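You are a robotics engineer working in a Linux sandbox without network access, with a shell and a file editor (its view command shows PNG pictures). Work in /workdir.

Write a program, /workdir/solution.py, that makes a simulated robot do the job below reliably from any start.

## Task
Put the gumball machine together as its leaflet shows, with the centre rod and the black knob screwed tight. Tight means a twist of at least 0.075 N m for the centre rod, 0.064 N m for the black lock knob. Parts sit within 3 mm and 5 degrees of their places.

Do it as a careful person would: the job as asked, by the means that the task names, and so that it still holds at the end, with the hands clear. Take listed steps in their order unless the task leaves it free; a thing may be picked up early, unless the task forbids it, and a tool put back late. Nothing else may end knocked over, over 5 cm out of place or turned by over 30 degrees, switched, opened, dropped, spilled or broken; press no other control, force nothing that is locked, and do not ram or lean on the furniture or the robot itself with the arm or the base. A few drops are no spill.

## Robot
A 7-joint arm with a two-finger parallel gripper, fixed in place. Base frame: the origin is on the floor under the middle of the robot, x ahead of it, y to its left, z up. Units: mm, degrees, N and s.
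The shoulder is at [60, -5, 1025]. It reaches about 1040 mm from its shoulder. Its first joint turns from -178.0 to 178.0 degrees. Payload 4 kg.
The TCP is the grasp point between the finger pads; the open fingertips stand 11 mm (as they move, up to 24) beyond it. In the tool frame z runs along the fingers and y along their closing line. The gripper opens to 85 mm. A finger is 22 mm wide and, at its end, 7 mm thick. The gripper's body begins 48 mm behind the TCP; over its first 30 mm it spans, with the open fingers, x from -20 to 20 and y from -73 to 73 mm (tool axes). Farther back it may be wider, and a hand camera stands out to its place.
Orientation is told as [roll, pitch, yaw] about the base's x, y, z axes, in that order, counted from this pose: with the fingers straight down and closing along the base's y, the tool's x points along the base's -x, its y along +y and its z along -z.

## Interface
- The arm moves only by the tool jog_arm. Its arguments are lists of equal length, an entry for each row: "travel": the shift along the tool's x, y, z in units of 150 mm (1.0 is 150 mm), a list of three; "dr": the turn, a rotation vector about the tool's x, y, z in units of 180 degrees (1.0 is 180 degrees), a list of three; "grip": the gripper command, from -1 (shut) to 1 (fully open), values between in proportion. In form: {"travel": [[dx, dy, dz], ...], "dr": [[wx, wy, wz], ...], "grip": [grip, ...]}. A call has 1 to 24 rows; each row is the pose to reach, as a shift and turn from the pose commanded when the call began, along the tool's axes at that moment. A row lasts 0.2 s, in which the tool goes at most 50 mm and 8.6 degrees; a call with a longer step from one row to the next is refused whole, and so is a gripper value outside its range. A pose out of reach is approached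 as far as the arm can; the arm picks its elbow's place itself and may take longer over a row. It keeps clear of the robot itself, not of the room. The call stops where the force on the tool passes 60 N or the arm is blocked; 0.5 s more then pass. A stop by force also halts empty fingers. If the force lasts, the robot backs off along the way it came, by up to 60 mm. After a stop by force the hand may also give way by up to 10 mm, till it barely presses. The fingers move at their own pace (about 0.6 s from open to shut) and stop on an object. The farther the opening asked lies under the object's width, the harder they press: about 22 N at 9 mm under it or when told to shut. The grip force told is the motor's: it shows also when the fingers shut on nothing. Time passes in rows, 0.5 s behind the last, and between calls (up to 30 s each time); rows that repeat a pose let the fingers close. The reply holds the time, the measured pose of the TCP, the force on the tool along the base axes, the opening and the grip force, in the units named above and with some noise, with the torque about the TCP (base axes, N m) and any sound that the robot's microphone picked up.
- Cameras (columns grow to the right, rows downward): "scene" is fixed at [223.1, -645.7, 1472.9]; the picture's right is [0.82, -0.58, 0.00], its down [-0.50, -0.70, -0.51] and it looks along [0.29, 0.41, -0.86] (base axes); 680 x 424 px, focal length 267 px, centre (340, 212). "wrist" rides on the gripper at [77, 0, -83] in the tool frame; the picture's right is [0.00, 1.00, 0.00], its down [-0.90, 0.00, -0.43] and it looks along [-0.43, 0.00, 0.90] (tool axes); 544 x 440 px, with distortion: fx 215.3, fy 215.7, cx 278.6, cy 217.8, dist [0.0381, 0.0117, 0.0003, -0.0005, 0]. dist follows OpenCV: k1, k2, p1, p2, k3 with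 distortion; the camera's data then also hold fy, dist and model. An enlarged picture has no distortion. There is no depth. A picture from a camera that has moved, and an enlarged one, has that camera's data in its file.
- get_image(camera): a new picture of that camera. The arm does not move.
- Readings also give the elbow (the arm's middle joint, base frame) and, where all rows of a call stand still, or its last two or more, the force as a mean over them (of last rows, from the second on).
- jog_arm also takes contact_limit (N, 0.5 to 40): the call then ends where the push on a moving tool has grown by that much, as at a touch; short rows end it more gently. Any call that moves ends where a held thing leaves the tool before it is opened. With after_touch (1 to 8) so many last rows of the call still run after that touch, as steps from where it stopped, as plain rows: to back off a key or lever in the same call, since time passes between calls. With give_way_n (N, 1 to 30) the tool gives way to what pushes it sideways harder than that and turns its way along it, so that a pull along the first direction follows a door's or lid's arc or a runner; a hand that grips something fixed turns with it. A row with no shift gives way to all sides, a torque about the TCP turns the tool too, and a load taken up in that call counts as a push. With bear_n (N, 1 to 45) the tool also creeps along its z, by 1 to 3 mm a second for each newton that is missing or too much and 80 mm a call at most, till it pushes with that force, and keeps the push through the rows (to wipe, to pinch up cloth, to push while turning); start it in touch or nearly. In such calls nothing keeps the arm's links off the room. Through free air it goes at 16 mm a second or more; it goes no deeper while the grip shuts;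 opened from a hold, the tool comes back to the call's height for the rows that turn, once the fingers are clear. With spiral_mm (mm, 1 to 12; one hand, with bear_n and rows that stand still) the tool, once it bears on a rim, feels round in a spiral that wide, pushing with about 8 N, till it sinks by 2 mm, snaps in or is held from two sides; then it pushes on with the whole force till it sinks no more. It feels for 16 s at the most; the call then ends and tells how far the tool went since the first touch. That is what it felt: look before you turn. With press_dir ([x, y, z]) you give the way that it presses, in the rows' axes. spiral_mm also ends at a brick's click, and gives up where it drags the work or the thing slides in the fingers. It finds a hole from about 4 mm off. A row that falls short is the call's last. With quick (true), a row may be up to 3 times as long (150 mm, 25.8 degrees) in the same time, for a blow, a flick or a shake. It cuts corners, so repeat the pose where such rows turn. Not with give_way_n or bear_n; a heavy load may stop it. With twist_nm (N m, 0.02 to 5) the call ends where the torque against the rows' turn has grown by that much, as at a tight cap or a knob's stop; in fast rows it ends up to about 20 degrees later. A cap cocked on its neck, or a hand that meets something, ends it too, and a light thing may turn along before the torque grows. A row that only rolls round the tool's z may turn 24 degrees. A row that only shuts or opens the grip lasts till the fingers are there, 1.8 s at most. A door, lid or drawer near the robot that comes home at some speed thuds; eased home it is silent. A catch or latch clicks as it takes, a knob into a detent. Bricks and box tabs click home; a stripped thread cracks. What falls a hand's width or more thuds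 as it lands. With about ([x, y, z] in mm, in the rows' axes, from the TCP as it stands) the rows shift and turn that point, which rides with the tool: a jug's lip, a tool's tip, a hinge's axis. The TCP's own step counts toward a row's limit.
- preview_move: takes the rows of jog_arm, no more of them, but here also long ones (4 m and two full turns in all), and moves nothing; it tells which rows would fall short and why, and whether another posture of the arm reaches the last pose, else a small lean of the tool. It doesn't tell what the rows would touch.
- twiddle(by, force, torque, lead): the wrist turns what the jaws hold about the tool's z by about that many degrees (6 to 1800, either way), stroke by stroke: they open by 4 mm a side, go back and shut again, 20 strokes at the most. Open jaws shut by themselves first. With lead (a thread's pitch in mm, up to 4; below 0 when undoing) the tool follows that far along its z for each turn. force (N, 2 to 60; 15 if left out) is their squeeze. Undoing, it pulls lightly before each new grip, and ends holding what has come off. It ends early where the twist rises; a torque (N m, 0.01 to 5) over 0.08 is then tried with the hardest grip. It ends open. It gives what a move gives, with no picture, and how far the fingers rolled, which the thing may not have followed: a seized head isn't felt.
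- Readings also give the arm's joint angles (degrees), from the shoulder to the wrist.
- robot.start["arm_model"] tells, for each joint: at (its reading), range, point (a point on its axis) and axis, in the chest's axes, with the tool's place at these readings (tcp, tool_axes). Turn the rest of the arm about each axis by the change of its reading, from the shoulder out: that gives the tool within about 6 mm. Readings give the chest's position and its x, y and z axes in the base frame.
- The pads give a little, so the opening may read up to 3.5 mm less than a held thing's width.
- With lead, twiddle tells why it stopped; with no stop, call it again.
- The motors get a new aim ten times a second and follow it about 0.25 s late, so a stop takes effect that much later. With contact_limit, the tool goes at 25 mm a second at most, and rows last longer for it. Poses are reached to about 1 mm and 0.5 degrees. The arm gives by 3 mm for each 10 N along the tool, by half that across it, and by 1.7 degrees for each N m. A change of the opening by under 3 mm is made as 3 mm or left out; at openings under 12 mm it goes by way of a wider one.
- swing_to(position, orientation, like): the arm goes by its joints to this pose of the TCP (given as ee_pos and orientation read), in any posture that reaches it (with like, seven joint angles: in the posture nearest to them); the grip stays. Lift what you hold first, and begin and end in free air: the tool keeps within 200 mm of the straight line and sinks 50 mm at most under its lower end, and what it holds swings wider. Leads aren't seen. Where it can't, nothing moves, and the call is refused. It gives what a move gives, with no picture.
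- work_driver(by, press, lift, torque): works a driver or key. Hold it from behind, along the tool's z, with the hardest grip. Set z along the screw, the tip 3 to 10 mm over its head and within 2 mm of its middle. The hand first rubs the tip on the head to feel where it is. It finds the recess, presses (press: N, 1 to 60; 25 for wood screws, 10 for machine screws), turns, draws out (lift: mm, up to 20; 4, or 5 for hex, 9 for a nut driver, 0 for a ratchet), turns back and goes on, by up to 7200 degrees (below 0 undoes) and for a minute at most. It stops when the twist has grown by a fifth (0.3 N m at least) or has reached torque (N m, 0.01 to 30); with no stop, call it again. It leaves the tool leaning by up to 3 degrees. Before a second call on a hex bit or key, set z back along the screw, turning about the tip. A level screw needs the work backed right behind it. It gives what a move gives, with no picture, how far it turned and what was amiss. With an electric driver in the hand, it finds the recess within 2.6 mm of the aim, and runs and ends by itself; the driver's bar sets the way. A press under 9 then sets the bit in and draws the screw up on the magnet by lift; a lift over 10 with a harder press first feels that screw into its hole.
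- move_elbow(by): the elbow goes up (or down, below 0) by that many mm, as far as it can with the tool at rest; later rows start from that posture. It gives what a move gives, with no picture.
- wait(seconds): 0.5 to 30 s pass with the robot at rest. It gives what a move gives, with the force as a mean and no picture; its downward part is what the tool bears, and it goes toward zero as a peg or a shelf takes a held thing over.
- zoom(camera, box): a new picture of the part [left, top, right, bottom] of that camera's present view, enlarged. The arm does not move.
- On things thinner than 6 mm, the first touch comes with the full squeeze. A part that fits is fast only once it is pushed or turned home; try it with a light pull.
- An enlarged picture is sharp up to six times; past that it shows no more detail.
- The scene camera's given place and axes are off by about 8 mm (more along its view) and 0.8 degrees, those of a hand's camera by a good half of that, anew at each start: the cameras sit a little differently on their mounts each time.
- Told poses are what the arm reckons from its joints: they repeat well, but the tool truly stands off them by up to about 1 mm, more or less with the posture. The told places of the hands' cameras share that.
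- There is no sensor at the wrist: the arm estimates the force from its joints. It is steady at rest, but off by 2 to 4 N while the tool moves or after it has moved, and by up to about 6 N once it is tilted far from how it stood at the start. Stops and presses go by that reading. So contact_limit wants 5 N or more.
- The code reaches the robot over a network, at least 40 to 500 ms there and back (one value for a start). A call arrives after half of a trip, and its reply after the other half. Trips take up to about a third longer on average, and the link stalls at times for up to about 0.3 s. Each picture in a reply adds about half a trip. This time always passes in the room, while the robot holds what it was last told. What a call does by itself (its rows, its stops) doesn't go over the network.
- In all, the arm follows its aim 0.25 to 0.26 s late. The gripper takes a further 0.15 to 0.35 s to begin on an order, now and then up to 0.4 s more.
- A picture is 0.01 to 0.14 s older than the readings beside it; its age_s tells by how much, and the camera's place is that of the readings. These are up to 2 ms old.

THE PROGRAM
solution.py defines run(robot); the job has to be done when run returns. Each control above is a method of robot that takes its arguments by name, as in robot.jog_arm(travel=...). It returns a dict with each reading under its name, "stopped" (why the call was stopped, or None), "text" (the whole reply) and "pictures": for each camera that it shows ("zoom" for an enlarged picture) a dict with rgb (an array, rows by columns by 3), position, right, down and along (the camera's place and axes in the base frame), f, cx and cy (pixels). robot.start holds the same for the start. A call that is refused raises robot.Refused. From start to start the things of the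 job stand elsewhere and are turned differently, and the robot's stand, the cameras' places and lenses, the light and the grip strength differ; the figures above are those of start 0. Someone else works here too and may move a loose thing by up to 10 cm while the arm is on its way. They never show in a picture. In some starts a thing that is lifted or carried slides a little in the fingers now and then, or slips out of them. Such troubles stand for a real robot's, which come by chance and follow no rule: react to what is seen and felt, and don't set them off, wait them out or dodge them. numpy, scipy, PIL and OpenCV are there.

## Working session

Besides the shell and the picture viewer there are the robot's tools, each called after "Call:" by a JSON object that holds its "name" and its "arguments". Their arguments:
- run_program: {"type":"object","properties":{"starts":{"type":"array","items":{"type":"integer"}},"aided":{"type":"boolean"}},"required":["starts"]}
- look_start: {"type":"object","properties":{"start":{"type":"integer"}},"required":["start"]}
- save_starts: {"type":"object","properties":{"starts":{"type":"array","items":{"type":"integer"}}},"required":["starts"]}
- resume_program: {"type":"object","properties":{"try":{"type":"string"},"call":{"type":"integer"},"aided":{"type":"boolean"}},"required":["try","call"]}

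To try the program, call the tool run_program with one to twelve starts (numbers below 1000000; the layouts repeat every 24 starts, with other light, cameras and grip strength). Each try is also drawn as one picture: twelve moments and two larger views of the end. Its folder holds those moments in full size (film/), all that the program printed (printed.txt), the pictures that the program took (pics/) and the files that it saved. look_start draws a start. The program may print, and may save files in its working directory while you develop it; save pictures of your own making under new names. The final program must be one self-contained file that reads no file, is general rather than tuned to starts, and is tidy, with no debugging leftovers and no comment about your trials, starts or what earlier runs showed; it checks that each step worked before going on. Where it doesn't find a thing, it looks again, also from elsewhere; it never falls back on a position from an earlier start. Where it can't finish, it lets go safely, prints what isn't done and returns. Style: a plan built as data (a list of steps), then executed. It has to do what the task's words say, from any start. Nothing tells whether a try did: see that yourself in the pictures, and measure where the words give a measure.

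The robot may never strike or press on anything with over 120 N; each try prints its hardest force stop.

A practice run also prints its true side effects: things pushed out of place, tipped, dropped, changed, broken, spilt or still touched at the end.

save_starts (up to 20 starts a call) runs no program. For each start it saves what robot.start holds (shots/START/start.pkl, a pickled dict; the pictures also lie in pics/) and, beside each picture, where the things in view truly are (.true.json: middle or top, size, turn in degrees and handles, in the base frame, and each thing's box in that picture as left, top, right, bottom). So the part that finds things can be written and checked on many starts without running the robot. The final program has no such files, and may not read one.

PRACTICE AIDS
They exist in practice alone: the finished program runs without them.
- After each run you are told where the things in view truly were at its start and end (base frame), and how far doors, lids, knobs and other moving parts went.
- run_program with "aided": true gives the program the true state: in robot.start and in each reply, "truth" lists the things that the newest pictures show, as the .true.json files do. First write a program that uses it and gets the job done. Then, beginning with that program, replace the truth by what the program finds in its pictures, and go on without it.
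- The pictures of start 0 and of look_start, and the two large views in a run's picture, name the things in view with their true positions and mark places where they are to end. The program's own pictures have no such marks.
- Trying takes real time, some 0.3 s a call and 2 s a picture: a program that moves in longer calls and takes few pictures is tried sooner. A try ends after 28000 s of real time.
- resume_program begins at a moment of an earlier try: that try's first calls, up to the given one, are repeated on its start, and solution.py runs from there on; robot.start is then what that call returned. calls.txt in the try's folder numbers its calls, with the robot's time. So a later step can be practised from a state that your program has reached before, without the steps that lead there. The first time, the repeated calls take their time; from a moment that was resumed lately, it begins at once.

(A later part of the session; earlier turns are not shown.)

```bash
cd /workdir && cat src/h_looking.py src/i_handling.py
```

```text
# --------------------------------------------------------------------------------- looking

@dataclass
class Load(Thing):
    """A part in the fingers; its pose is in the hand's frame."""
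    name: str
    grasp: Grasp
    doubts: int = 0         # how often in a row the camera has not made it out


class Looker:
    """Takes the hand about the room and keeps track of where things are."""

    def __init__(self, robot):
        self.arm = Arm(robot)
        self.room = Room()
        self.load = None

    def movers(self):
        hand = Thing(hand_shape(round(self.arm.opening)), np.eye(4))
        return [hand, self.load] if self.load else [hand]

    def travel(self, *goals):
        """Goes to the first of some poses that can be reached without touching anything."""
        if length(place_of(goals[0] - self.arm.pose)) > 50:
            self.straighten()
        self.go_to(goals)

    def go_to(self, goals):
        for goal in goals:
            if reachable(goal) and self.room.clearance(self.movers(), goal, 16) > 0:
                route = self.room.route(self.arm.pose, goal, self.movers())
                if route:
                    return self.arm.move(*route, stride=25 if self.load else 40)
        raise Setback("no free way was found")

    def straighten(self, anyway=False):
        """Brings the arm back to its elbow-up posture; a wrist that has folded over is swung back, high up."""
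        arm = self.arm
        if anyway or arm.folded_over():
            say("STRAIGHTEN", arm.joints)  # DEV
            self.go_to([drawn_in(raised(arm.pose, self.room.table + height - arm.pose[2, 3])) for height in (400, 340)])
            arm.swing(home(bearing(place_of(arm.pose) - SHOULDER)))
        arm.raise_elbow()

    def get_clear(self, room=6):
        """Brings the hand up until it has room, and its joints off their ends; tells whether nothing held it back."""
        arm = self.arm
        for _ in range(12):
            if all(self.room.clearance(self.movers(), pose, room) >= room for pose in (arm.pose, *arm.unwinding())):
                break
            if arm.feel(drawn_in(raised(arm.pose, 15)), 5, limit=12):
                return False
        arm.unwind()
        if abs(arm.joints[4]) > 165:
            self.straighten(anyway=True)
        return True

    def held(self):
        return self.load and Thing(self.load.shape, self.arm.pose @ self.load.pose)

    def view(self, point, width):
        view = self.arm.view(point, width)
        view.load = self.held()
        return view

    def look(self, point, width, distance, aside=0, tilt=8, slant=0):
        """Takes the camera over a point, or as near as there is room for, and pictures its surroundings."""
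        facing = bearing(point - SHOULDER) + aside
        self.travel(*(self.arm.vantage(point, distance + farther, facing + spin, tilt, slant)
                      for farther in (0, 30, 60, 100, 150, 200) for spin in (0, 40, -40)))
        return self.view(point, width)

    def look_twice(self, thing, width, aside=0):
        """Pictures a thing from the left and from the right, the nearer side first."""
        side = np.sign(np.cross(thing.middle - SHOULDER, place_of(self.arm.pose) - thing.middle)[2]) or 1
        return [self.look(thing.middle, width, 200, aside, 15, slant) for slant in (22 * side, -22 * side)]

    def body_guesses(self):
        """Where the body was last seen, where the scene camera seems to show it, and other places in its view."""
        if "body" in self.room.things:
            yield place_of(self.room.things["body"].pose)
        rest = shift(Z * self.room.table)
        for _ in range(2):
            picture = self.arm.robot.get_image(camera="scene")["pictures"]["scene"]
            scene = View(picture, camera_pose(picture))
            yield from (place_of(pose) for _, pose in scan(SHAPES["body"], rest, scene, count=2))
        for place in scene.onto_level(scene.size * [(0.5, 0.5), (0.35, 0.5), (0.65, 0.5), (0.5, 0.3)], rest[2, 3]):
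            if 350 < reach_to(place) < 900:
                yield place

    def find_body(self):
        shape = SHAPES["body"]
        for place in self.body_guesses():
            if "body" not in self.room.things:
                self.arm.swing(home(bearing(place - SHOULDER)))
            view = self.look(place + Z * 94, 330, 300)
            found = max((fit(shape, pose, [view], (10, 10, 30, 0, 0, 6)) for _, pose in scan(shape, shift(place), view)),
                        key=lambda found: found.support)
            log("body", "body", found, found.pose, view)  # DEV
            if found.support > shape.faint:
                self.room.things["body"] = Thing(shape, found.pose)
                return
        raise Setback("the body was not found")

    def calibrate(self):
        """Measures the body, the table's height and the camera's place on the hand together."""
        body, arm = self.room.things["body"], self.arm
        views = [self.look(apply(body.pose, Z * 100), 150, distance, aside, tilt) for distance, aside, tilt in
                 ((200, 0, 0), (200, -95, 0), (210, -55, 35), (230, 0, 30), (210, 55, 35), (200, 95, 0))]
        poses = [fit(body.shape, body.pose, [view], (12, 12, 12, 0, 0, 4), give=(12, 12, 12, 1, 1, 4)).pose
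                 for view in views]
        front = max((0, 90, 180, 270), key=lambda yaw: sum(judge(body.shape, pose @ turn(Z * yaw), [view]).support
                                                           for pose, view in zip(poses, views)))
        poses = [pose @ turn(Z * front) for pose in poses]
        poses[0] = standing(place_of(poses[0]), yaw_of(poses[0]))
        mount = arm.mount
        for _ in range(2):
            mount, pose, error = calibrate(body.shape, poses, views, mount)
            fits = [fit(body.shape, pose, [view], (1.5, 1.5, 1.5, 0, 0, 1)) for view in views]
            poses = [found.pose for found in fits]
        say("calibrated", error, np.array([found.support * 100 for found in fits]))  # DEV
        if error > 1.2 or min(found.support for found in fits) < 0.3:
            raise Setback("the pictures of the body do not agree")
        arm.mount, body.pose, self.room.table = mount, pose, pose[2, 3]

    def find_furnishings(self):
        centre = place_of(self.room.things["body"].pose)
        outward = toward(bearing(centre - SHOULDER))
        for aside in (0, 40, -40):
            missing = [name for name in FURNISHINGS if name not in self.room.things]
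            views = [self.look(centre + outward * out, 2000, 420, aside, tilt)
                     for out, tilt in ((60, 28), (-60, 12)) if missing]
            for name in missing:
                self.room.locate(name, views)

    def overviews(self):
        """Sets of views that cover the trays and what lies between them, and then more of the table."""
        trays = self.room.trays()
        if len(trays) == 2:
            along = trays[0].pose[:3, 1]
            spots = [tray.middle + along * step for tray in trays for step in (-75, 75)]
            spots += [np.mean(spots, 0) + along * step for step in (-130, 130)]
            yield [self.look(spot, 320, 330) for spot in sorted(spots, key=lambda spot: bearing(spot - SHOULDER))]
        outward = bearing(self.room.things["body"].middle - SHOULDER)
        floor = np.array([*SHOULDER[:2], self.room.table])
        for angle in (0, -20, 20, -40, 40):
            yield [self.look(floor + toward(outward + angle) * out, 320, 330, 25, 15) for out in (420, 590, 760)]

    def survey(self, names):
        """Searches the table for parts until all are found."""
        room = self.room
        for round_, views in enumerate(self.overviews()):
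            names = [name for name in names if not room.locate(name, views)]
            if round_ == 0:
                room.map_ground(views)
                for name in set(TRAYS) & set(room.things):
                    room.things[name].pose = room.refit(name, room.things[name].pose, views, 2).pose
            if not names:
                return
        raise Missing(f"not found: {', '.join(names)}")

    def sight(self, name, views, spread):
        """Measures a part anew; tells whether it is still there, which a single view need not show as clearly."""
        thing = self.room.things[name]
        found = self.room.refit(name, thing.pose, views, spread)
        log("sight", name, found, thing.pose, *views, blinds=self.room.blinds(name))  # DEV
        if found.support < thing.shape.faint * (1 if len(views) > 1 else 0.8):
            self.room.lose(name)
            return False
        thing.pose = found.pose
        return True

    def likely_places(self, name):
        """Where to look for a lost part: on the machine, around its last place, and wherever it seems to stand."""
        def standing_in(views):
            return [room.things.pop(name).middle * (1, 1, 0) + Z * room.table] if room.locate(name, views) else []

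        def around(distance, step):
            places = [near + toward(angle) * distance for angle in range(0, 360, step)]
            return [place for place in places if 330 < reach_to(place) < 900]

        room = self.room
        near = room.lost[name] * (1, 1, 0) + Z * room.table
        seat = place_of(room.seat(step_for(name)))
        if length((seat - near)[:2]) < 70:
            yield seat
        yield from standing_in([self.look(near, 380, 340, 0, 12, slant) for slant in (15, -15)])
        yield near
        yield from around(130, 60)
        for views in self.overviews():
            yield from standing_in(views)
        yield from around(250, 30)

    def search_at(self, name, place):
        """Looks closely for a part at a place, and again where it seems to be; gives its fit, if there is one."""
        shape, level = SHAPES[name], place[2]
        for _ in range(3):
            views = [self.look(place, 165 + shape.radius, 195 + shape.radius, 0, 12, slant) for slant in (0, 25, -25)]
            found = self.room.fit_fallen(name, views, level)
            log("fallen", name, found or Fit(shift(place), 0, 0, 0), shift(place - shape.centre), *views, blinds=self.room.blinds(name))  # DEV
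            if not found or found.support < shape.faint:
                return []
            middle = apply(found.pose, shape.centre)
            if length((middle - place)[:2]) < 45:
                break
            place = middle
        if lean_of(found.pose) < 3.5:
            found.pose = standing(middle, yaw_of(found.pose)) @ shift(-shape.centre)
        return [found] if found.seen > 0.5 else []

    def find(self, name):
        """Makes sure where a part is, and how it lies; a doubtful find counts only when all places are searched."""
        part, fits = self.room.things.get(name), []
        if part and self.sight(name, self.look_twice(part, part.shape.radius + 120), 6):
            return
        for place in self.likely_places(name):
            try:
                fits += self.search_at(name, place)
            except Setback:
                self.get_clear()
            if fits and fits[-1].support > SHAPES[name].sure:
                break
        if not fits:
            raise Missing(f"the {name} was not found")
        self.room.things[name] = Thing(SHAPES[name], max(fits, key=lambda found: found.support).pose)
        say("SHOW found", name, self.room.things[name].middle, "lean", lean_of(self.room.things[name].pose))  # DEV

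    def measure_machine(self):
        """Measures the machine from three sides; tells whether it is near its known place."""
        room = self.room
        shape, known = machine_shape(len(room.machine) - 1), room.things["body"].pose
        blinds = room.blinds(*room.machine)
        views = [self.look(apply(known, shape.centre), 2 * shape.radius, shape.high[2] / 2 + 190, aside, tilt)
                 for aside, tilt in ((-60, 28), (0, 15), (60, 28))]
        pose = best_turned(shape, known, views, 4, blinds)
        fits = [fit(shape, pose @ turn(Z * yaw), views, (5, 5, 0, 0, 0, 4), blinds) for yaw in range(0, 360, 90)]
        found = max(fits, key=lambda found: found.support)
        say("fronts", np.array([each.support * 100 for each in fits]))  # DEV
        log("machine", len(room.machine) - 1, found, known, *views, blinds=blinds)  # DEV
        if found.support > shape.faint:
            room.move_machine(found.pose)
        return found.support > shape.faint

    def find_machine(self):
        """Searches around its known place for the machine."""
        room = self.room
        shape = machine_shape(len(room.machine) - 1)
        for distance, aside in ((240, 0), (320, 40), (320, -40)):
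            known = room.things["body"].pose
            view = self.look(apply(known, Z * shape.high[2]), distance + 100, distance, aside)
            found = max((fit(shape, pose, [view], (6, 6, 0, 0, 0, 6))
                         for _, pose in scan(shape, known, view, room.others(*room.machine, *TRAYS))),
                        key=lambda found: found.support)
            log("seek", len(room.machine) - 1, found, known, view)  # DEV
            if found.support > 0.8 * shape.faint:
                room.move_machine(found.pose)
                if self.measure_machine():
                    return
        raise Setback("the machine was not found")

    def check_machine(self):
        if not self.measure_machine():
            self.find_machine()


# -------------------------------------------------------------------------------- handling

class Handler(Looker):
    """Takes hold of things and puts them down."""

    def __init__(self, robot):
        super().__init__(robot)
        self.planner = Planner(self.room)
        self.misses = 0         # how often in a row the machine did not show clearly from over it

    def close_view(self, thing):
        return self.view(thing.middle, 1.25 * thing.shape.radius + 93)

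    def take(self, name, grasp):
        """Closes the fingers on a thing, after a last look at it."""
        arm, thing = self.arm, self.room.things[name]
        rise = grasp.rise(thing.shape)
        arm.open_to(grasp.opening)
        self.travel(grasp.over(thing.pose, rise))
        if name == "body":
            self.line_up("body", Z * 129, 20)
        elif not self.sight(name, [self.close_view(thing)], 3):
            raise Setback(f"the {name} is not where it was")
        goal = thing.pose @ grasp.hand
        arm.trim(grasp.over(thing.pose, rise - HOVER + 6))
        blocked = arm.feel(goal, 3) and place_of(arm.pose - goal) @ thing.pose[:3, :3] @ grasp.way > 1.5
        if not blocked:
            arm.open_to(0)
        say("closed", arm.opening - grasp.width, "off", place_of(arm.pose) - place_of(goal), blocked)  # DEV
        if blocked or abs(arm.opening - grasp.width) > 3:
            arm.open_to(grasp.opening)
            arm.feel(grasp.over(thing.pose, rise), 5, limit=15)
            raise Setback(f"the fingers did not get hold of the {name}")

    def hold(self, name, grasp):
        with self.planner.trying(self.room.things[name].pose @ grasp.hand):
            self.take(name, grasp)
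        part = self.room.things.pop(name)
        self.load = Load(part.shape, inverse(self.arm.pose) @ part.pose, name, grasp)

    def pick(self, name, grasp):
        """Takes a part and lifts it clear, the higher if it slides on the way."""
        self.hold(name, grasp)
        if self.room.on_machine(self.held().pose):
            self.lift_off(step_for(name))
        else:
            self.arm.move(raised(self.arm.pose, 30), stride=6)
        level = self.held().bottom
        self.check_load()
        if self.held().bottom < level - 4:
            self.arm.move(raised(self.arm.pose, level - self.held().bottom), stride=6)

    def lift_off(self, step):
        """Takes the held part back off the machine, without lifting the machine."""
        arm, start = self.arm, self.arm.pose
        for _ in range(4 * bool(step.twist)):
            arm.twiddle(by=-1080, force=40, lead=-PITCH)
            if arm.holds:
                break
            arm.unwind()
        arm.open_to(0)
        top = self.room.seat(step)[2, 3] + step.entry + OVER_ENTRY
        if arm.feel(raised(arm.pose, max(top - self.held().pose[2, 3], 10)), 3, limit=10) and arm.holds:
            arm.move(shift(place_of(start - arm.pose)) @ arm.pose, stride=3)
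            self.let_go()
            self.room.assume_seated(step)
            raise Setback(f"the {step.part} is stuck")
        if step.twist:
            arm.unwind()

    def has_slid(self):
        """Whether the fingers have come onto a narrower or wider place of their load."""
        return abs(self.arm.opening - self.load.grasp.width) > 3

    def check_load(self):
        """Measures how the part sits in the fingers."""
        arm, load, part = self.arm, self.load, self.held()
        view = self.close_view(part)
        found = fit_held(load.shape, part.pose, view, self.room.blinds(), self.has_slid())
        log("held", load.name, found, part.pose, view, blinds=self.room.blinds())  # DEV
        if not arm.holds or found.support < 0.85 * load.shape.faint:
            load.doubts += 1
            raise Setback(f"the {load.name} is not in the fingers as it was")
        load.pose, load.doubts = inverse(arm.pose) @ found.pose, 0

    def let_go(self):
        arm, load, part = self.arm, self.load, self.held()
        self.room.things[load.name] = part
        self.load = None
        arm.open_to(load.grasp.opening)
        way = part.pose[:3, :3] @ load.grasp.way
        clear = shift(way * (load.grasp.rise(load.shape) - HOVER + 4)) @ arm.pose
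        arm.move(clear, drawn_in(raised(clear, HOVER)), stride=10)

    def put_down(self, spot):
        load = self.load

        def over(height):
            return raised(spot @ inverse(load.pose), height)

        with self.planner.trying(over(0)):
            self.travel(over(40 if load.doubts else 25))
        if not load.doubts:
            self.check_load()
            self.arm.trim(over(20))
        self.arm.feel(over(-1.5), 2)
        self.let_go()
        if load.doubts or lean_of(spot) > 10:
            self.room.lose(load.name)

    def present_hold(self):
        return [Move(0.0, replace(self.load.grasp, hand=inverse(self.load.pose)), [], [])]

    def set_aside(self, name, keep_clear=()):
        """Puts a part, from the table or from the fingers, where it is out of the way and easy to take."""
        planner = self.planner
        if self.load:
            move = (planner.righting if self.load.grasp.slanting else planner.parking)(name, self.present_hold(), keep_clear)
        else:
            self.find(name)
            move = planner.setting_aside(name, keep_clear)
        if move is None:
            planner.failed.clear()
            raise Setback(f"the {name} cannot be set aside")
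        say("aside", name, place_of(move.stops[0]), move.grasp.seats, "lean", lean_of(move.stops[0]), "w", move.grasp.width, "tilts", move.grasp.tilt(self.held().pose if self.load else self.room.things[name].pose), move.grasp.tilt(move.stops[0]), "cost", move.cost)  # DEV
        if not self.load:
            self.pick(name, move.grasp)
        self.put_down(move.stops[0])
        self.find(name)

    def shove_body(self, move):
        """Slides the body by its post, with a part of its weight taken up, and turns it just off the table."""
        arm, room = self.arm, self.room
        with self.planner.trying(room.things["body"].pose @ move.grasp.hand):
            self.take("body", move.grasp)
        in_hand = inverse(arm.pose) @ room.things["body"].pose
        try:
            slid, *turning, goal = (stop @ inverse(in_hand) for stop in move.stops)
            arm.move(raised(arm.pose, 3), raised(slid, 3), stride=5)
            say("slid", place_of(arm.pose) - place_of(slid), arm.force)  # DEV
            arm.move(*(raised(pose, 8) for pose in (slid, *turning)), stride=3)
            say("shoved", place_of(arm.pose @ in_hand) - place_of(move.stops[-1]), arm.force)  # DEV
        finally:
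            rest = arm.pose @ in_hand
            rest = standing([*rest[:2, 3], room.table], yaw_of(rest))
            arm.move(rest @ inverse(in_hand), stride=2)
            arm.open_to(move.grasp.opening)
            room.move_machine(rest)
            arm.move(raised(arm.pose, move.grasp.rise(SHAPES["body"])), stride=10)
        self.check_machine()

    def line_up(self, name, point, reach):
        """Measures, from the edges around a point of it, how far a thing of the machine is off its known place."""
        mark, blinds = self.room.things[name], self.room.blinds(name)
        view = self.view(apply(mark.pose, point), 90 + reach)
        found = fit(mark.shape.around(point, reach), mark.pose, [view], (3, 3, 0, 0, 0, 0), blinds)
        log("mark", name, found, mark.pose, view, blinds=blinds)  # DEV
        if found.seen < 0.3:
            known = place_of(mark.pose).copy()
            self.check_machine()
            return place_of(mark.pose) - known
        if found.support < 0.28 - 0.06 * self.misses:
            self.misses += 1
            self.find_machine()
            raise Setback("the machine was not seen where it was")
        self.misses = 0
        return place_of(found.pose) - place_of(mark.pose)

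    def write_off(self):
        """Notes that the load has left the fingers; over the machine it may well stand in its place."""
        room, name, part = self.room, self.load.name, self.held()
        room.things[name], self.load = part, None
        if room.on_machine(part.pose):
            room.assume_seated(step_for(name))
        else:
            room.lose(name)

    def recover(self, room):
        """Finds out whether the fingers still hold their load, and gets the hand clear, without a load that is stuck."""
        if self.load:
            self.arm.open_to(0)
            if not self.arm.holds:
                self.write_off()
        start = self.arm.pose
        if not self.get_clear(room) and self.load and self.room.on_machine(self.held().pose):
            self.arm.move(start, stride=3)
            self.let_go()
```

```bash
cd /workdir && cat src/j_assembly.py; cat dev/tail.py dev/drops.py tmp/what.py dev/vw.py
```

```text
# -------------------------------------------------------------------------------- assembly

ATTEMPTS = 12
NUDGES = ((0, 0), (0, -1.2), (1.2, 0), (-1.2, 0), (0, 1.2))


class Assembler(Handler):
    """Carries out the steps of the plan."""

    def measure_body(self):
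        self.find_body()
        self.calibrate()

    def find_parts(self):
        self.find_furnishings()
        self.survey([name for name in PLAINEST_FIRST if name not in self.room.things])
        for name in ("centre rod", "globe"):
            self.find(name)

    def take_stock(self, wanted=None):
        """Sets aside a load that is of no use, and looks for what has got lost."""
        if self.load and (self.load.name != wanted or self.load.doubts > 1):
            self.set_aside(self.load.name)
        for name in PLAINEST_FIRST:
            if name not in self.room.things and not self.load:
                self.find(name)

    def station_body(self):
        """Sees to it that the body stands where all of its seats can be reached."""
        self.take_stock()
        planner, body = self.planner, self.room.things["body"]
        say("workability", planner.workability(body.pose))  # DEV
        for _ in range(10 * (planner.workability(body.pose) > 7)):
            move = planner.shoving()
            if move is None or planner.workability(body.pose) < planner.workability(move.stops[-1]) + 1:
                break
            say("shove", move.cost, place_of(move.stops[-1] - body.pose), yaw_of(move.stops[-1]), move.stops[1][2, 3] - self.room.table)  # DEV
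            if not self.make_way(move, "body"):
                self.shove_body(move)
        if planner.workability(body.pose) == np.inf:
            raise Setback("there is no room to work on the body")

    def make_way(self, move, name):
        """Sets aside a part that is in the way of a move; tells whether there was one."""
        blockers = self.planner.in_the_way(move, name)
        if blockers:
            self.set_aside(blockers[0], move.ghosts)
        return bool(blockers)

    def fetch(self, step):
        """Picks up a step's part in a way in which it can be seated."""
        for _ in range(6):
            move = self.planner.fetching(step, self.planner.movable())
            if move is None:
                self.set_aside(step.part)
            elif not self.make_way(move, step.part):
                say("grasp", move.cost, "roll", roll_of(move.ghosts[0].pose), "tilt", 180 - lean_of(move.grasp.hand))  # DEV
                return self.pick(step.part, move.grasp)
        raise Setback(f"there is no way to take the {step.part}")

    def approach(self, step):
        """Brings the part over its seat; gives the seat's pose as it is seen from there."""
        load, things = self.load, self.room.things
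        move = self.planner.seating(step, self.present_hold())
        if move is None:
            self.set_aside(step.part)
            raise Setback(f"the {step.part} cannot be seated as it is held")
        seat, mark = move.stops[0], things[step.onto]
        if step.part in FRONT_PARTS:
            mouth, reach = np.array(step.seat) + Z * step.entry, 45
        else:
            mouth, reach = Z * mark.shape.high[2], 60 if step.onto == "hopper" else 20
            seat[:2, 3] = apply(mark.pose, mouth)[:2]
        over = raised(seat @ inverse(load.pose), step.entry + OVER_ENTRY)
        back = toward(facing_of(over)) * -(load.shape.high[0] + 12) * (step.part != "globe")
        self.travel(*(shift(back * share + Z * up) @ over for share in (1, 0.5) for up in (0, 25)), over)
        seat = shift(self.line_up(step.onto, mouth, reach)) @ seat
        self.travel(raised(seat @ inverse(load.pose), step.entry + OVER_ENTRY - 3))
        self.check_load()
        return seat

    def lower(self, step, seat):
        """Lowers the part into its seat, or until its thread holds it, feeling about if it catches."""
        arm, front = self.arm, step.part in FRONT_PARTS

        def over(height):
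            funnel = Y * -1.3 * (front and height > step.entry - 4)
            offset = np.array([*nudge, 0]) * (height > step.entry - 4) + funnel + Z * height
            return seat @ shift(offset) @ inverse(self.load.pose)

        def height():
            return self.held().pose[2, 3] - seat[2, 3]

        for nudge in NUDGES:
            arm.trim(over(step.entry + 3))
            for level, stride in ((step.entry - 3, 1.2), (step.entry - 9, 1.5), (4, 4), (-2, 1.2)):
                if level < height() and arm.feel(over(level), stride):
                    break
            say("down to", height(), "force", arm.force)  # DEV
            if not front:
                self.check_load()
            rest = inverse(seat) @ self.held().pose
            aside, spin = length(rest[:2, 3]), abs(wrap(yaw_of(rest), self.load.shape.period or 1))
            if (height() < step.entry - 0.8 and aside < 2) if step.twist else (height() < 2 and (front or spin < 2.5)):
                return
            lowest = arm.pose
            if arm.feel(raised(lowest, step.entry + 6 - height()), 2, limit=10) and arm.holds:
                say("SHOW held back", arm.force)  # DEV
                return arm.move(lowest, stride=2)
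            self.check_load()
        raise Setback(f"the {step.part} catches")

    def square_up(self, step):
        """Takes a new hold, along its axis, of a part that stands on its thread."""
        if self.load:
            self.let_go()
            self.room.assume_seated(step)
            self.find(step.part)
            if not self.sits_right(step):
                raise Setback(f"the {step.part} does not stand on its thread")
        part = self.room.things[step.part]
        part.pose = standing(place_of(part.pose))
        takes = [take for take in self.planner.taking(step.part, part.pose) if take.grasp.seats]
        if not takes:
            raise Setback(f"the {step.part} cannot be taken along its axis")
        self.hold(step.part, takes[0].grasp)

    def screw(self, step):
        """Turns the part to twice the twist that is asked for, and checks that this took the whole thread."""
        load = self.load
        if not load or lean_of(load.pose) < 175 or length(place_of(load.pose @ load.grasp.hand)) > 5 or self.has_slid():
            self.square_up(step)
        seat = self.room.seat(step)
        height, gone, tight = min(self.held().pose[2, 3] - seat[2, 3], THREAD), 0.0, False
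        for _ in range(6):
            if not tight and gone < THREAD + 3:
                angle, tight = self.arm.twiddle(by=1080, force=15, torque=2 * step.twist, lead=PITCH)
                gone += angle / 360 * PITCH
        left = height - gone  # DEV
        say("screwed", tight, left, self.arm.joints)  # DEV
        self.arm.unwind()
        if not tight or gone < height - 2.5:
            self.lift_off(step)
            raise Setback(f"the {step.part} did not come tight in its place")
        self.load.pose = inverse(self.arm.pose) @ seat
        self.let_go()

    def sits_right(self, step):
        """Whether the part rests in its place or, if it is to be screwed on, anywhere on its thread."""
        part = self.room.things[step.part]
        rest = inverse(self.room.seat(step)) @ part.pose
        off = apply(rest, part.shape.centre) - part.shape.centre
        off[2] -= np.clip(off[2], 0, THREAD * bool(step.twist))
        if length(off) < 20: say("rests", off, lean_of(rest), wrap(yaw_of(rest), part.shape.period or 1))  # DEV
        return length(off) < 3.2 and max(lean_of(rest), abs(wrap(yaw_of(rest), part.shape.period or 1))) < 4.5

    def inspect(self, step):
        """Makes sure that the part rests in its place."""
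        part = self.room.things[step.part]
        aside = np.clip(roll_of(self.arm.pose), -90, 90) * (step.part in FRONT_PARTS)
        for _ in range(2):
            if not self.sight(step.part, self.look_twice(part, part.shape.radius + 100, aside), 2):
                break
            if self.sits_right(step):
                return
            self.check_machine()
        raise Setback(f"the {step.part} does not sit right")

    def assemble(self, step):
        """Puts a part in its place; one that is screwed on is checked by feel, any other by sight."""
        say("==", step.part)  # DEV
        self.take_stock(step.part)
        if not self.load:
            if "hopper" not in self.room.machine:
                self.station_body()
            self.find(step.part)
            if not self.sits_right(step):
                self.fetch(step)
        if self.load:
            self.lower(step, self.approach(step))
        if step.twist:
            self.screw(step)
        elif self.load:
            self.let_go()
            self.inspect(step)
        self.room.machine.append(step.part)

    def withdraw(self):
        """Puts down what is still held, and takes the hand well away."""
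        if self.load and not self.persist(partial(self.set_aside, self.load.name)) and self.load:
            self.arm.feel(raised(self.arm.pose, self.room.table - self.held().bottom), 4)
            self.let_go()
        self.travel(home(bearing(place_of(self.arm.pose) - SHOULDER)))

    def persist(self, action):
        """Does something, and tries again after a setback; tells whether it was done."""
        used = 0
        while used < ATTEMPTS:
            try:
                if used:
                    self.recover(room=3 + 3 * used)
                action()
                return True
            except (Setback, self.arm.robot.Refused) as setback:
                say("SETBACK", setback)  # DEV
                print(f"Setback: {setback}.")
                used += getattr(setback, "attempts", 1)
        return False


def run(robot):
    assembler = Assembler(robot)
    plan = [("measure the body", assembler.measure_body),
            ("find the parts", assembler.find_parts),
            ("make room around the body", assembler.station_body),
            *((f"fit the {step.part}", partial(assembler.assemble, step)) for step in PLAN)]
    while plan and assembler.persist(plan[0][1]):
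        plan.pop(0)
    assembler.persist(assembler.withdraw)
    print("Not done: " + "; ".join(name for name, _ in plan) + "." if plan else "The machine is put together.")


import pickle, time, traceback
np.set_printoptions(suppress=True, precision=1, linewidth=170)
_LOG, _STATE, _CALLS, _OUT = [], {}, [0], open('log.txt', 'w')
_T0 = time.time()
def say(*a):
    words = [f"[{_CALLS[0]}]", *[round(float(x), 1) if isinstance(x, (float, np.floating)) else x for x in a]]
    print(*words, file=_OUT, flush=True)
    if str(a[0]).split()[0] in ("STOP", "SOUND", "SHOW", "REACH", "STRAIGHTEN"): print(" ".join(map(str, words))[:90])
def _key(shape): return [k for k, s in SHAPES.items() if s is shape][0]
def _shape(name): return SHAPES[name] if name in SHAPES else machine_shape(name)
def log(kind, name, found, before, *views, blinds=()):
    c = _shape(name).centre
    say(kind, str(name)[:5], f"sup {found.support:.2f} seen {found.seen:.2f} d", apply(found.pose, c) - apply(before, c), "rot", rotation_of(found.pose @ inverse(before)))
    for view in views:
        _LOG.append(dict(call=_CALLS[0], kind=kind, name=name, pose=found.pose, before=before, support=found.support, png=cv2.imencode('.png', view.rgb)[1], lens=view.lens, camera=view.camera, tool=view.tool, opening=view.opening,
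                     blinds=[(_key(b[0]), b[1], b[2]) for b in blinds] + ([(_key(view.load.shape), view.load.pose, 1.0)] if view.load and view.load.shape is not _shape(name) and not view.load.shape.ball else [])))
class _Counted:
    def __init__(self, robot): self._r = robot; self.start = robot.start; self.Refused = robot.Refused
    def __getattr__(self, k):
        f = getattr(self._r, k)
        def call(**kw):
            _CALLS[0] += 1
            if time.time() - _T0 > 4200: raise RuntimeError("dev time cap")
            r = f(**kw)
            if k in ("move_elbow", "swing_to"): say(k, np.round(r["joint angles"]).astype(int))
            if k == "twiddle": say("twiddle", r["fingers rolled"], r["stopped"], r["ee_pos"][2], r["opening"], r["gripper_force"], [l for l in r["text"].split("\n") if ":" not in l[:18]])
            elif r.get("stopped"): say("STOP" if "contact_limit" not in kw or not ("touch" in r["stopped"] or "as much as was asked" in r["stopped"]) else "touch", k, r["stopped"][:60], "F", r["force"], "J", np.round(r["joint angles"]).astype(int))
            if k == "jog_arm" and "out of reach" in r["text"]: say("REACH", np.round(r["joint angles"]).astype(int), r["ee_pos"], r["orientation"], [l[:400] for l in r["text"].split("\n") if "out of reach" in l])
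            extra = [l for l in r["text"].split("\n") if "sound" in l or "heard" in l]
            if extra: say("SOUND", extra)
            return r
        return call
_run = run
def run(robot):
    t = time.time()
    try:
        _run(_Counted(robot))
        print("FINISHED")
    except Exception:
        print(traceback.format_exc()[-200:]); traceback.print_exc(file=_OUT)
    pickle.dump(dict(log=_LOG, **_STATE), open('log.pkl', 'wb'))
    print('real', round(time.time() - t), 'cpu', round(time.process_time()), 'MB', __import__('resource').getrusage(0).ru_maxrss // 1024)
def keep(job):
    _STATE.setdefault('states', {})[_CALLS[0]] = dict(mount=job.arm.mount, lens=job.arm.lens, grip=job.arm.grip, table=job.room.table, machine=list(job.room.machine), ground=job.room.ground, bare=job.room.bare, lost=dict(job.room.lost),
        things={k: t.pose.copy() for k, t in job.room.things.items()}, load=job.load and (job.load.name, job.load.pose.copy(), dict(vars(job.load.grasp))))
def restore(robot, run, call):
    s = pickle.load(open(f'/workdir/runs/{run}/log.pkl', 'rb'))['states'][call]
    robot.start = dict(robot.start, pictures=dict(wrist=s['lens']))
    job = Assembler(robot); _CALLS[0] = call
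    job.arm.mount, job.arm.grip, job.room.table, job.room.machine, job.room.lost = (s[k] for k in ("mount", "grip", "table", "machine", "lost"))
    job.room.ground, job.room.bare = s.get("ground", job.room.ground), s.get("bare", job.room.bare)
    job.room.things = {k: Thing(SHAPES[k], p) for k, p in s['things'].items()}
    job.load = s['load'] and Load(SHAPES[s['load'][0]], s['load'][1], s['load'][0], GRASPS[s['load'][0]][s['load'][2]] if isinstance(s['load'][2], int) else Grasp(**s['load'][2]))
    return job
def _kept(name):
    f = getattr(Assembler, name)
    def g(self, *a, **k):
        keep(self); say("state", name)
        return f(self, *a, **k)
    setattr(Assembler, name, g)
for _n in ('assemble', 'station_body', 'approach', 'recover'): _kept(_n)
def _go(job):
    if len(job.room.machine) == 1 and not job.load: job.persist(job.station_body)
    for step in PLAN[len(job.room.machine) - 1:]:
        if not job.persist(partial(job.assemble, step)): print("NOT DONE"); break
    job.persist(job.withdraw)
import json as _json, glob as _glob
def _start_of(robot):
    for n in WHAT:
        for f in _glob.glob(f'/workdir/runs/*_start{n}/pics/000_scene.json')[:1] + _glob.glob(f'/workdir/shots/{n}/pics/*scene.json')[:1]:
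            if np.allclose(_json.load(open(f))['position'], robot.start['pictures']['scene']['position'], atol=0.2): return n
_approach, _dropped = Assembler.approach, set()
def _dropping(job, step):
    arm, room = job.arm, job.room
    rng = np.random.default_rng(int(abs(arm.mount[0, 3]) * 1000) + PLAN.index(step))
    if step.part not in _dropped and step.part.split()[-1] in WHAT.get(_start_of(arm.robot), ""):
        _dropped.add(step.part)
        real = arm.robot.jog_arm
        def once(travel, dr, grip, **kw):
            del arm.robot.jog_arm
            k = min(int(rng.integers(2, 7)), len(grip) - 1)
            real_rows = min(k + 4, len(grip))
            arm.read(real(travel=travel[:real_rows], dr=dr[:real_rows], grip=[g if i < k - 2 else 2 * (arm.opening + 10) / 85.2 - 1 for i, g in enumerate(grip[:real_rows])], **kw))
            raise Setback(f"DROP {step.part}")
        arm.robot.jog_arm = once
    return _approach(job, step)
Assembler.approach = _dropping
WHAT = {48: "", 59: "", 29: "", 58: "", 33: "chute", 50: "knob", 52: "knob", 61: "chute mechanism", 62: "chute mechanism", 63: "chute mechanism", 49: "chute mechanism", 51: "chute mechanism"}
exec(open('/workdir/dev/st.py').read().replace("exec(open('/workdir/dev/ld.py').read())","exec(open('/workdir/dev/show.py').read().split('if __name__')[0])"))
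def _pic(run,call):
    calls=[int(l.split()[0]) for l in open(f'/workdir/runs/{run}/calls.txt') if l.split()[-1]=='zoom']
    if call not in calls: return None
    f=sorted(glob.glob(f'/workdir/runs/{run}/pics/*_zoom.json'),key=lambda f:int(f.split('/')[-1].split('_')[0]))[calls.index(call)]
    d=json.load(open(f)); d['rgb']=cv2.imread(f[:-4]+'png')[...,::-1].copy(); return d
def views_of(run,a,b,opening=85):
    D=pickle.load(open(f'/workdir/runs/{run}/log.pkl','rb')); e=D['log'][0]; mount=list(D['states'].values())[0]['mount']
    told=inverse(e['tool'])@camera_pose(_pic(run,e['call'])); out=[]
    for c in range(a,b+1):
        p=_pic(run,c)
        if p:
            tool=camera_pose(p)@inverse(told); v=View(p,tool@mount,tool,opening); v.call=c; out.append(v)
    return out
```

```bash
cd /workdir && cat src/c_vision.py; cat tmp/t.py dev/st.py
```

```text
# -------------------------------------------------------------------------------- pictures

DIRECTIONS = 12
SLACKS = (2, 5, 9)


def camera_pose(picture):
    pose = shift(picture["position"])
    axes = np.transpose([picture["right"], picture["down"], picture["along"]])
    pose[:3, :3] = Rotation.from_matrix(axes).as_matrix()
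    return pose


class View:
    """A picture without distortion, with its camera's pose and the hand's pose and opening."""

    def __init__(self, picture, camera, tool=None, opening=None):
        self.rgb = np.asarray(picture["rgb"])
        self.lens = np.array([[picture["f"], 0, picture["cx"] - 0.5],
                              [0, picture.get("fy", picture["f"]), picture["cy"] - 0.5], [0, 0, 1]])
        self.camera, self.tool, self.opening = camera, tool, opening
        self.load = None        # the thing in the fingers
        self.size = np.array(self.rgb.shape[1::-1])
        self.spread = {}

    @property
    def eye(self):
        return place_of(self.camera)

    def project(self, points):
        matrix = self.lens @ inverse(self.camera)[:3]
        pixels = cv2.perspectiveTransform(points.reshape(-1, 1, 3), matrix) if points.size else points
        return pixels.reshape(*points.shape[:-1], 2)

    def onto_level(self, pixels, z):
        """Where the pixels' lines of sight meet a level plane."""
        rays = np.c_[pixels, np.ones(len(pixels))] @ (self.camera[:3, :3] @ np.linalg.inv(self.lens)).T
        return self.eye + rays * ((z - self.eye[2]) / np.minimum(rays[:, 2], -1e-3))[:, None]

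    def shows(self, pixels):
        return within(pixels, (3, 3), self.size - 6)

    def scale(self, point):
        """Pixels to the mm at a point."""
        return self.lens[0, 0] / max(apply(inverse(self.camera), point)[2], 1)

    def trace(self, edges):
        """The pixels of edge points and the edges' normals there."""
        pixels = self.project(edges[..., :3])
        along = unit(self.project(edges[..., :3] + 0.1 * edges[..., 3:]) - pixels)
        return pixels, along[..., ::-1] * (1, -1)

    def look_up(self, picture, pixels, outside, layer=0):
        """The values of a picture, or of layers of one, at pixels."""
        width, height = self.size
        column, row = np.moveaxis((pixels + 0.5).astype(np.int32), -1, 0)
        return np.where(self.shows(pixels), picture.take((layer * height + row) * width + column, mode="clip"), outside)

    @cached_property
    def tone(self):
        return cv2.GaussianBlur(np.sqrt(self.rgb.astype(np.float32)) * 16, (0, 0), 0.9)

    @cached_property
    def contrast(self):
        """For each direction of the normal and each pixel, how clearly a sharp edge passes (0 to 255)."""
        gx, gy = (cv2.Sobel(self.tone, cv2.CV_32F, *order, scale=1 / 8) for order in ((1, 0), (0, 1)))
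        xx, yy, xy = (cv2.GaussianBlur(np.einsum("ijk,ijk->ij", a, b), (0, 0), 0.8)
                      for a, b in ((gx, gx), (gy, gy), (gx, gy)))
        slope = np.sqrt(np.hypot(xx - yy, 2 * xy))
        ridge = np.maximum(slope - 0.8 * cv2.GaussianBlur(slope, (0, 0), 3), 0)
        strength = (255 * ridge / (ridge + 2.5 * np.median(slope) + 0.3)).astype(np.uint8)
        angle = (np.degrees(np.arctan2(2 * xy, xx - yy)) % 360 / 2).astype(np.uint8)
        match = np.cos(np.radians(np.arange(256) + 0.5 - np.arange(0, 180, 180 / DIRECTIONS)[:, None])) ** 16
        return [cv2.multiply(strength, cv2.LUT(angle, table), scale=1 / 255) for table in (255 * match).astype(np.uint8)]

    def evidence(self, pixels, normals, slack):
        """How clearly (0 to 1) an edge of the right direction passes within `slack` pixels of each pixel."""
        slack = min(SLACKS, key=lambda known: abs(known - slack))
        if slack not in self.spread:
            disc = cv2.getStructuringElement(cv2.MORPH_ELLIPSE, (slack // 2 * 2 + 1,) * 2)
            self.spread[slack] = np.array([cv2.GaussianBlur(cv2.dilate(layer, disc), (0, 0), slack / 2.5)
                                           for layer in self.contrast])
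        angle = np.arctan2(normals[..., 1], normals[..., 0], dtype=np.float32)
        layer = (angle * (DIRECTIONS / np.pi) + DIRECTIONS + 0.5).astype(np.int32) % DIRECTIONS
        return self.look_up(self.spread[slack], pixels, 0, layer) / np.float32(255)

    def offsets(self, pixels, normals, reach):
        """How far along its normal the best edge lies from each pixel, and how much it counts."""
        steps = np.arange(-reach - 1, reach + 1.01, 0.5)
        along = normals[:, ::-1] * (1, -1)
        profile = 0
        for aside in (-3, -1.5, 0, 1.5, 3):
            grid = ((pixels + along * aside)[:, None] + normals[:, None] * steps[:, None]).astype(np.float32)
            profile = profile + cv2.remap(self.tone, grid, None, cv2.INTER_LINEAR, borderMode=cv2.BORDER_REPLICATE) / 5
        slope = length(profile[:, 2:] - profile[:, :-2])
        left, middle, right, steps = slope[:, :-2], slope[:, 1:-1], slope[:, 2:], steps[2:-2]
        merit = np.sqrt(middle) * ((middle >= left) & (middle >= right)) * np.exp(-(steps / reach) ** 2)
        best = np.arange(len(pixels)), merit.argmax(1)
        left, middle, right = left[best], middle[best], right[best]
        fraction = np.clip((right - left) / (4 * middle - 2 * left - 2 * right + 1e-6), -0.5, 0.5)
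        weight = (merit[best] > 0) * middle ** 2 / (middle ** 2 + (2.5 * self.grain) ** 2)
        return steps[best[1]] + fraction / 2, weight * self.shows(pixels)

    @cached_property
    def grain(self):
        return float(np.median(length(np.diff(self.tone[::3], axis=1)))) + 0.15

    @cached_property
    def paints(self):
        colour = cv2.GaussianBlur(self.rgb.astype(np.float32), (0, 0), 0.8) + 4
        red, green, blue = colour.transpose(2, 0, 1)
        value = (red + green + blue) / 3
        around = cv2.resize(cv2.medianBlur(cv2.resize(value.astype(np.uint8), (68, 55)), 31), self.size) + 1.0
        span = np.maximum.reduce([red, green, blue]) - np.minimum.reduce([red, green, blue])
        gold = (red > 1.35 * blue) & (green > 1.3 * blue) & (green > 0.55 * red) & (red > 0.92 * green)
        glare = (value > 1.3 * around) & (cv2.blur(gold.astype(np.float32), (13, 13)) > 0.05)
        return {"red": (red > 1.45 * green) & (red > 1.45 * blue) & (green < 1.35 * blue), "gold": gold | glare,
                "light": (span < 0.45 * value) & (value > 0.9 * around),
                "dark": value < 0.8 * around, "plain": span < 0.3 * value}

    def busy(self, points, reach):
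        """How clearly (0 to 1) any edge shows near each of some points; fully outside the picture."""
        size = int(2 * reach * self.scale(points.mean(0))) + 1
        edges = cv2.dilate(cv2.blur(np.max(self.contrast, 0), (3, 3)), np.ones((size, size), np.uint8))
        return self.look_up(edges, self.project(points), 255) / 255

    def painted(self, points, paint):
        """Which of the points have a colour; those outside the picture count half."""
        return self.look_up(self.paints[paint], self.project(points), 0.5)


@dataclass
class Fit:
    pose: np.ndarray
    support: float      # how well the edges in view agree with the pictures, 0 to 1
    seen: float         # the share of the edges that is in view
    merit: float        # the sum of what speaks for the pose, less what chance would give


def edges_in_view(shape, pose, view, blinds=()):
    """The shape's edges that a view shows past the hand and other things, and their share."""
    edges = moved(pose, shape.edges(apply(inverse(pose), view.eye)))
    count = len(edges)
    edges = edges[view.shows(view.project(edges[:, :3]))]
    if view.tool is not None:
        blinds = [*blinds, (hand_shape(round(view.opening)), view.tool, 0.4)]
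    if view.load and view.load.shape is not shape and not view.load.shape.ball:
        blinds = [*blinds, (view.load.shape, view.load.pose, 1.0)]
    for blind, where, margin in blinds:
        back = inverse(where)
        edges = edges[~blind.hides(apply(back, edges[:, :3]), apply(back, view.eye), margin)]
    return edges, len(edges) / max(count, 1)


def pixel_rates(view, points, axes):
    """How the points' pixels move with the six small motions in the frame `axes`."""
    pixels, back = view.project(points), inverse(axes)
    return np.stack([view.project(apply(axes @ motion(0.01 * step) @ back, points)) - pixels
                     for step in np.eye(6)], 2) / 0.01


def search(sights, axes, spread, count=3):
    """The best few distinct motions within `spread` that lay the edges onto the pictures' edges."""
    free = spread > 0
    random = np.random.default_rng(0)
    traces = []
    for view, edges in sights:
        edges = edges[::len(edges) * len(sights) // 240 + 1]
        traces.append((view, *view.trace(edges), pixel_rates(view, edges[:, :3], axes)))
    sway = np.sqrt(np.mean(np.vstack([(rates ** 2).sum(1) for *_, rates in traces]), 0)) + 1e-6

    def best_around(centre, ranges, tries):
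        pixels = np.maximum(ranges * sway, 1)[free]
        slack = max(1, 1.3 * (np.prod(2 * pixels) / tries) ** (1 / free.sum()))
        amounts = centre + np.vstack([np.zeros(6), random.uniform(-1, 1, (tries, 6)) * ranges])
        scores = sum(view.evidence(at + (amounts @ rates.reshape(-1, 6).T).reshape(-1, *at.shape), normals, slack).sum(1)
                     for view, at, normals, rates in traces)
        return amounts[np.argsort(-scores)], min(slack, 9)

    ranked, slack = best_around(np.zeros(6), spread, 3000)
    found = []
    while len(ranked) and len(found) < count:
        near = np.minimum(spread, 2 * slack / sway)
        found.append(best_around(ranked[0], near, 800)[0][0])
        ranked = ranked[(abs(ranked - ranked[0]) * sway).max(1) > 2.5 * slack]
    return found


def misfit(view, edges, reach):
    """The edges' normals in the picture, their offsets from its edges, and robust weights."""
    pixels, normals = view.trace(edges)
    offsets, weights = view.offsets(pixels, normals, reach)
    return normals, offsets, weights / (1 + (offsets / (reach / 3.5)) ** 2)


def settle(sights, axes, spread):
    """The small motion that lays the edges exactly onto the pictures' edges."""
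    total = np.eye(4)
    stiffness = np.diag(1 / np.maximum(spread, 1e-4) ** 2)
    for reach in (5, 4, 3, 3, 2, 2, 2):
        left, right = stiffness.copy(), np.zeros(6)
        for view, edges in sights:
            edges = moved(total, edges)
            normals, offsets, weights = misfit(view, edges, reach)
            rates = np.einsum("mi,mij->mj", normals, pixel_rates(view, edges[:, :3], axes))
            left += (rates.T * weights) @ rates / 4
            right += (rates.T * weights) @ offsets / 4
        total = axes @ motion(np.linalg.solve(left, right)) @ inverse(axes) @ total
    return total


def judge(shape, pose, views, blinds=(), slack=2):
    scores, shares, colours = [np.zeros(0)], [0.0], []
    for view in views:
        edges, share = edges_in_view(shape, pose, view, blinds)
        if len(edges) > 10:
            scores.append(view.evidence(*view.trace(edges), slack))
            shares.append(share)
            if shape.paint:
                colours.append(view.painted(apply(pose, shape.swatch), shape.paint).mean())
    scores = np.concatenate(scores)
    colour = min(1, 0.3 + 1.4 * np.mean(colours)) if colours else 1
    scores *= colour
    return Fit(pose, scores.sum() / max(len(scores), 1), max(shares), (scores - 0.15).sum())


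def fit(shape, pose, views, spread, blinds=(), axes=None, give=None, trust=1.03):
    """Fits a shape near a pose.

    `spread` is the range searched for the three shifts and three turns in the frame `axes` (the
    base's axes at the shape's middle, if none is given), and `give` how readily each of them
    yields in the fine fit. A pose farther off has to be `trust` times as good as the nearest.
    """
    def sights_at(where):
        sights = [(view, edges_in_view(shape, where, view, blinds)[0]) for view in views]
        return [(view, edges) for view, edges in sights if len(edges) > 10]

    def settled(amounts):
        guess = axes @ motion(amounts) @ inverse(axes) @ pose
        for _ in range(2):
            guess = settle(sights_at(guess), axes, np.array(give or spread, float)) @ guess
        return judge(shape, guess, views, blinds)

    axes = shift(apply(pose, shape.centre)) if axes is None else axes
    sights = sights_at(pose)
    if not sights:
        return Fit(pose, 0.0, 0.0, 0.0)
    nearest = settled(np.zeros(6))
    best = max(map(settled, search(sights, axes, np.array(spread, float))), key=lambda found: found.merit)
    return best if best.merit > trust * nearest.merit else nearest


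def fit_held(shape, pose, view, blinds, slid):
    """Fits a part in the fingers; one that has slid, or seems to have, is sought all over the pads' plane."""
    def fitted(guess, spread):
        return fit(shape, guess, [view], (*spread, 3 * bool(shape.period)), blinds, axes=pads,
                   give=(3, 3, 3, 0.3, 0.3, 0.3), trust=1.15)

    def credit(found):
        return found.support * min(found.seen, 0.45) * (1 - gap_between(pose, found.pose)[1] / 300)

    pads = view.tool @ shift(Z * 18)
    near = fitted(pose, (3, 1.5, 3, 2, 4))
    if not slid and near.support > shape.faint + 0.07 and length(apply(near.pose - pose, shape.centre)) < 2.5:
        return near
    far = max((fitted(pads @ turn(Y * pitch) @ inverse(pads) @ raised(pose, -drop), (6, 1.5, 4, 2, 4.5))
               for drop in range(-7, 22, 7) for pitch in range(-24, 25, 8)), key=credit)
    return far if credit(far) > credit(near) * (1.03 if slid else 1.17) else near


def best_turned(shape, pose, views, step, blinds=()):
    """The pose, turned about its own axis by that multiple of a step at which it looks right."""
    turned = [pose @ turn(Z * yaw) for yaw in np.arange(0, shape.period, step)]
    return max(turned, key=lambda pose: judge(shape, pose, views, blinds, 5).support)


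def scan(shape, rest, view, taken=(), count=4, coarse=False):
    """The likeliest poses in a view, with their scores, of a shape that lies like `rest` anywhere.

    Places within the `taken` things are left out.
    """
    def scores(pose, shifts, samples):
        outlines = shape.outlines(apply(inverse(pose), view.eye - shifts))
        chosen = np.linspace(0, len(shape.top) + outlines.shape[1] - 1, samples).astype(int)
        top = moved(pose, shape.top[chosen[chosen < len(shape.top)]])
        edges = np.concatenate([np.broadcast_to(top, (len(shifts), *top.shape)),
                                moved(pose, outlines[:, chosen[len(top):] - len(shape.top)])], 1)
        edges[..., :3] += shifts[:, None]
        return view.evidence(*view.trace(edges), stride + 1).mean(1)

    stride = 8 if coarse else 4
    anchor = apply(rest, shape.top[:, :3].mean(0))
    grid = np.mgrid[2:view.size[0]:stride, 2:view.size[1]:stride].reshape(2, -1).T
    if shape.radius < 40:
        busy = cv2.blur(np.max(view.contrast, 0), (int(shape.radius * view.scale(anchor)) + 3,) * 2)
        busy = view.look_up(busy, grid, 0)
        grid = grid[busy > np.quantile(busy, 0.6)]
    spots = view.onto_level(grid, anchor[2])
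    spots = spots[reach_to(spots) < 1150]
    for thing in taken:
        spots = spots[~thing.covers(spots)]
    yaws = [0] if shape.disc or not shape.period else np.arange(0, shape.period, np.clip(400 / shape.radius, 4, 10))
    found = []
    for yaw in yaws:
        pose, shifts = turn(Z * yaw, anchor) @ rest, spots - anchor
        colour = np.ones(len(shifts))
        if shape.paint:
            swatch = apply(pose, shape.swatch[::len(shape.swatch) // 8 + 1])
            colour = view.painted(swatch + shifts[:, None], shape.paint).mean(1)
        shifts, weight = shifts[colour > 0.3], np.minimum(1, 0.3 + colour[colour > 0.3])
        for samples, kept in ((48, 600), (160, 60)) if len(yaws) == 1 else ((16, 700), (40, 100), (120, 5)):
            merit = weight * np.concatenate([scores(pose, some, samples)
                                             for some in np.array_split(shifts, len(shifts) // 1000 + 1)])
            best = np.argsort(-merit)[:kept]
            shifts, weight, merit = shifts[best], weight[best], merit[best]
        found += [(score, shift(offset) @ pose) for score, offset in zip(merit, shifts)]
    return distinct(shape, found, count)


def distinct(shape, found, count):
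    """The best few of some scored poses, without those that repeat a better one."""
    kept = []
    for score, pose in sorted(found, key=lambda entry: -entry[0]):
        if all(length(apply(pose, shape.centre) - apply(other, shape.centre)) > max(10, shape.radius / 4)
               or not shape.disc and abs(wrap(yaw_of(pose) - yaw_of(other), shape.period or 1)) > 25
               for _, other in kept):
            kept.append((score, pose))
            if len(kept) == count:
                break
    return kept


def calibrate(shape, poses, views, mount):
    """The camera's pose on the hand, and the shape's pose, at which all views agree.

    `poses` are the shape's poses as fitted to each view alone with the present `mount`.
    """
    marks = []
    for pose, view in zip(poses, views):
        edges = edges_in_view(shape, pose, view)[0]
        normals, offsets, weights = misfit(view, edges, 2)
        pixels = view.project(edges[:, :3]) + normals * offsets[:, None]
        marks.append((apply(inverse(pose), edges[:, :3]), pixels, normals, np.sqrt(weights)))

    def errors(amounts):
        pose = poses[0] @ motion(amounts[6:])
        for view in views:
            view.camera = view.tool @ mount @ motion(amounts[:6])
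        return np.concatenate([((view.project(apply(pose, points)) - pixels) * normals).sum(1) * weights
                               for view, (points, pixels, normals, weights) in zip(views, marks)])

    amounts = np.zeros(12)
    stiffness = np.diag([0.1] * 3 + [10] * 3 + [0] * 3 + [1e6, 1e6, 0])
    for _ in range(6):
        now = errors(amounts)
        rates = np.array([(errors(amounts + 0.01 * step) - now) / 0.01 for step in np.eye(12)])
        amounts -= np.linalg.solve(rates @ rates.T + stiffness, rates @ now + stiffness @ amounts)
    return mount @ motion(amounts[:6]), poses[0] @ motion(amounts[6:]), np.sqrt(np.mean(errors(amounts) ** 2))


exec(open('/workdir/dev/vw.py').read())
for spec in sys.argv[1:]:
    run,call,name=spec.split(':'); name=[k for k in SHAPES if k.endswith(name)][0]
    D=pickle.load(open(f'/workdir/runs/{run}/log.pkl','rb')); calls=sorted(D['states'])
    R=state(run,max(c for c in calls if c<=int(call)))[0]
    pose=[e for e in D['log'] if e['name']==name and e['call']<=int(call) and e['kind']=='sight'][-1]['pose']; R.things[name]=Thing(SHAPES[name],pose); P=Planner(R)
    d=lambda m: f"cost {m.cost:.1f} w {m.grasp.width} draw {m.grasp.drawback:.1f} tilts {m.grasp.tilt(pose):.0f} {m.grasp.tilt(m.stops[0]):.0f} lean {lean_of(m.stops[0]):.0f} nod {posture_for(pose@m.grasp.hand)[5]:.0f} {posture_for(m.stops[0]@m.grasp.hand)[5]:.0f} roll {roll_of(pose@m.grasp.hand):.0f} {roll_of(m.stops[0]@m.grasp.hand):.0f} at {place_of(m.stops[0]).round()}"
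    for k in range(3):
        t0=time.time(); m=P.fetching(step_for(name),P.movable())
        if m: print(spec,'SEAT',d(m),f'{time.time()-t0:.0f}s',P.in_the_way(m,name),flush=True); break
        m=P.setting_aside(name,()); print(spec,'PARK',m and d(m),f'{time.time()-t0:.0f}s',flush=True)
        if not m or lean_of(m.stops[0])<60: break
        pose=R.things[name].pose=m.stops[0]
exec(open('/workdir/dev/ld.py').read())
def state(run,call):
    s=pickle.load(open(f'/workdir/runs/{run}/log.pkl','rb'))['states'][call]
    R=Room(); R.table,R.machine,R.ground,R.bare=s['table'],s['machine'],s.get('ground',R.ground),s.get('bare',R.bare)
    R.things={k:Thing(SHAPES[k],p) for k,p in s['things'].items()}
    load=s['load'] and Load(SHAPES[s['load'][0]],s['load'][1],s['load'][0],GRASPS[s['load'][0]][s['load'][2]] if isinstance(s['load'][2], int) else Grasp(**s['load'][2]))
    return R,load,s
```

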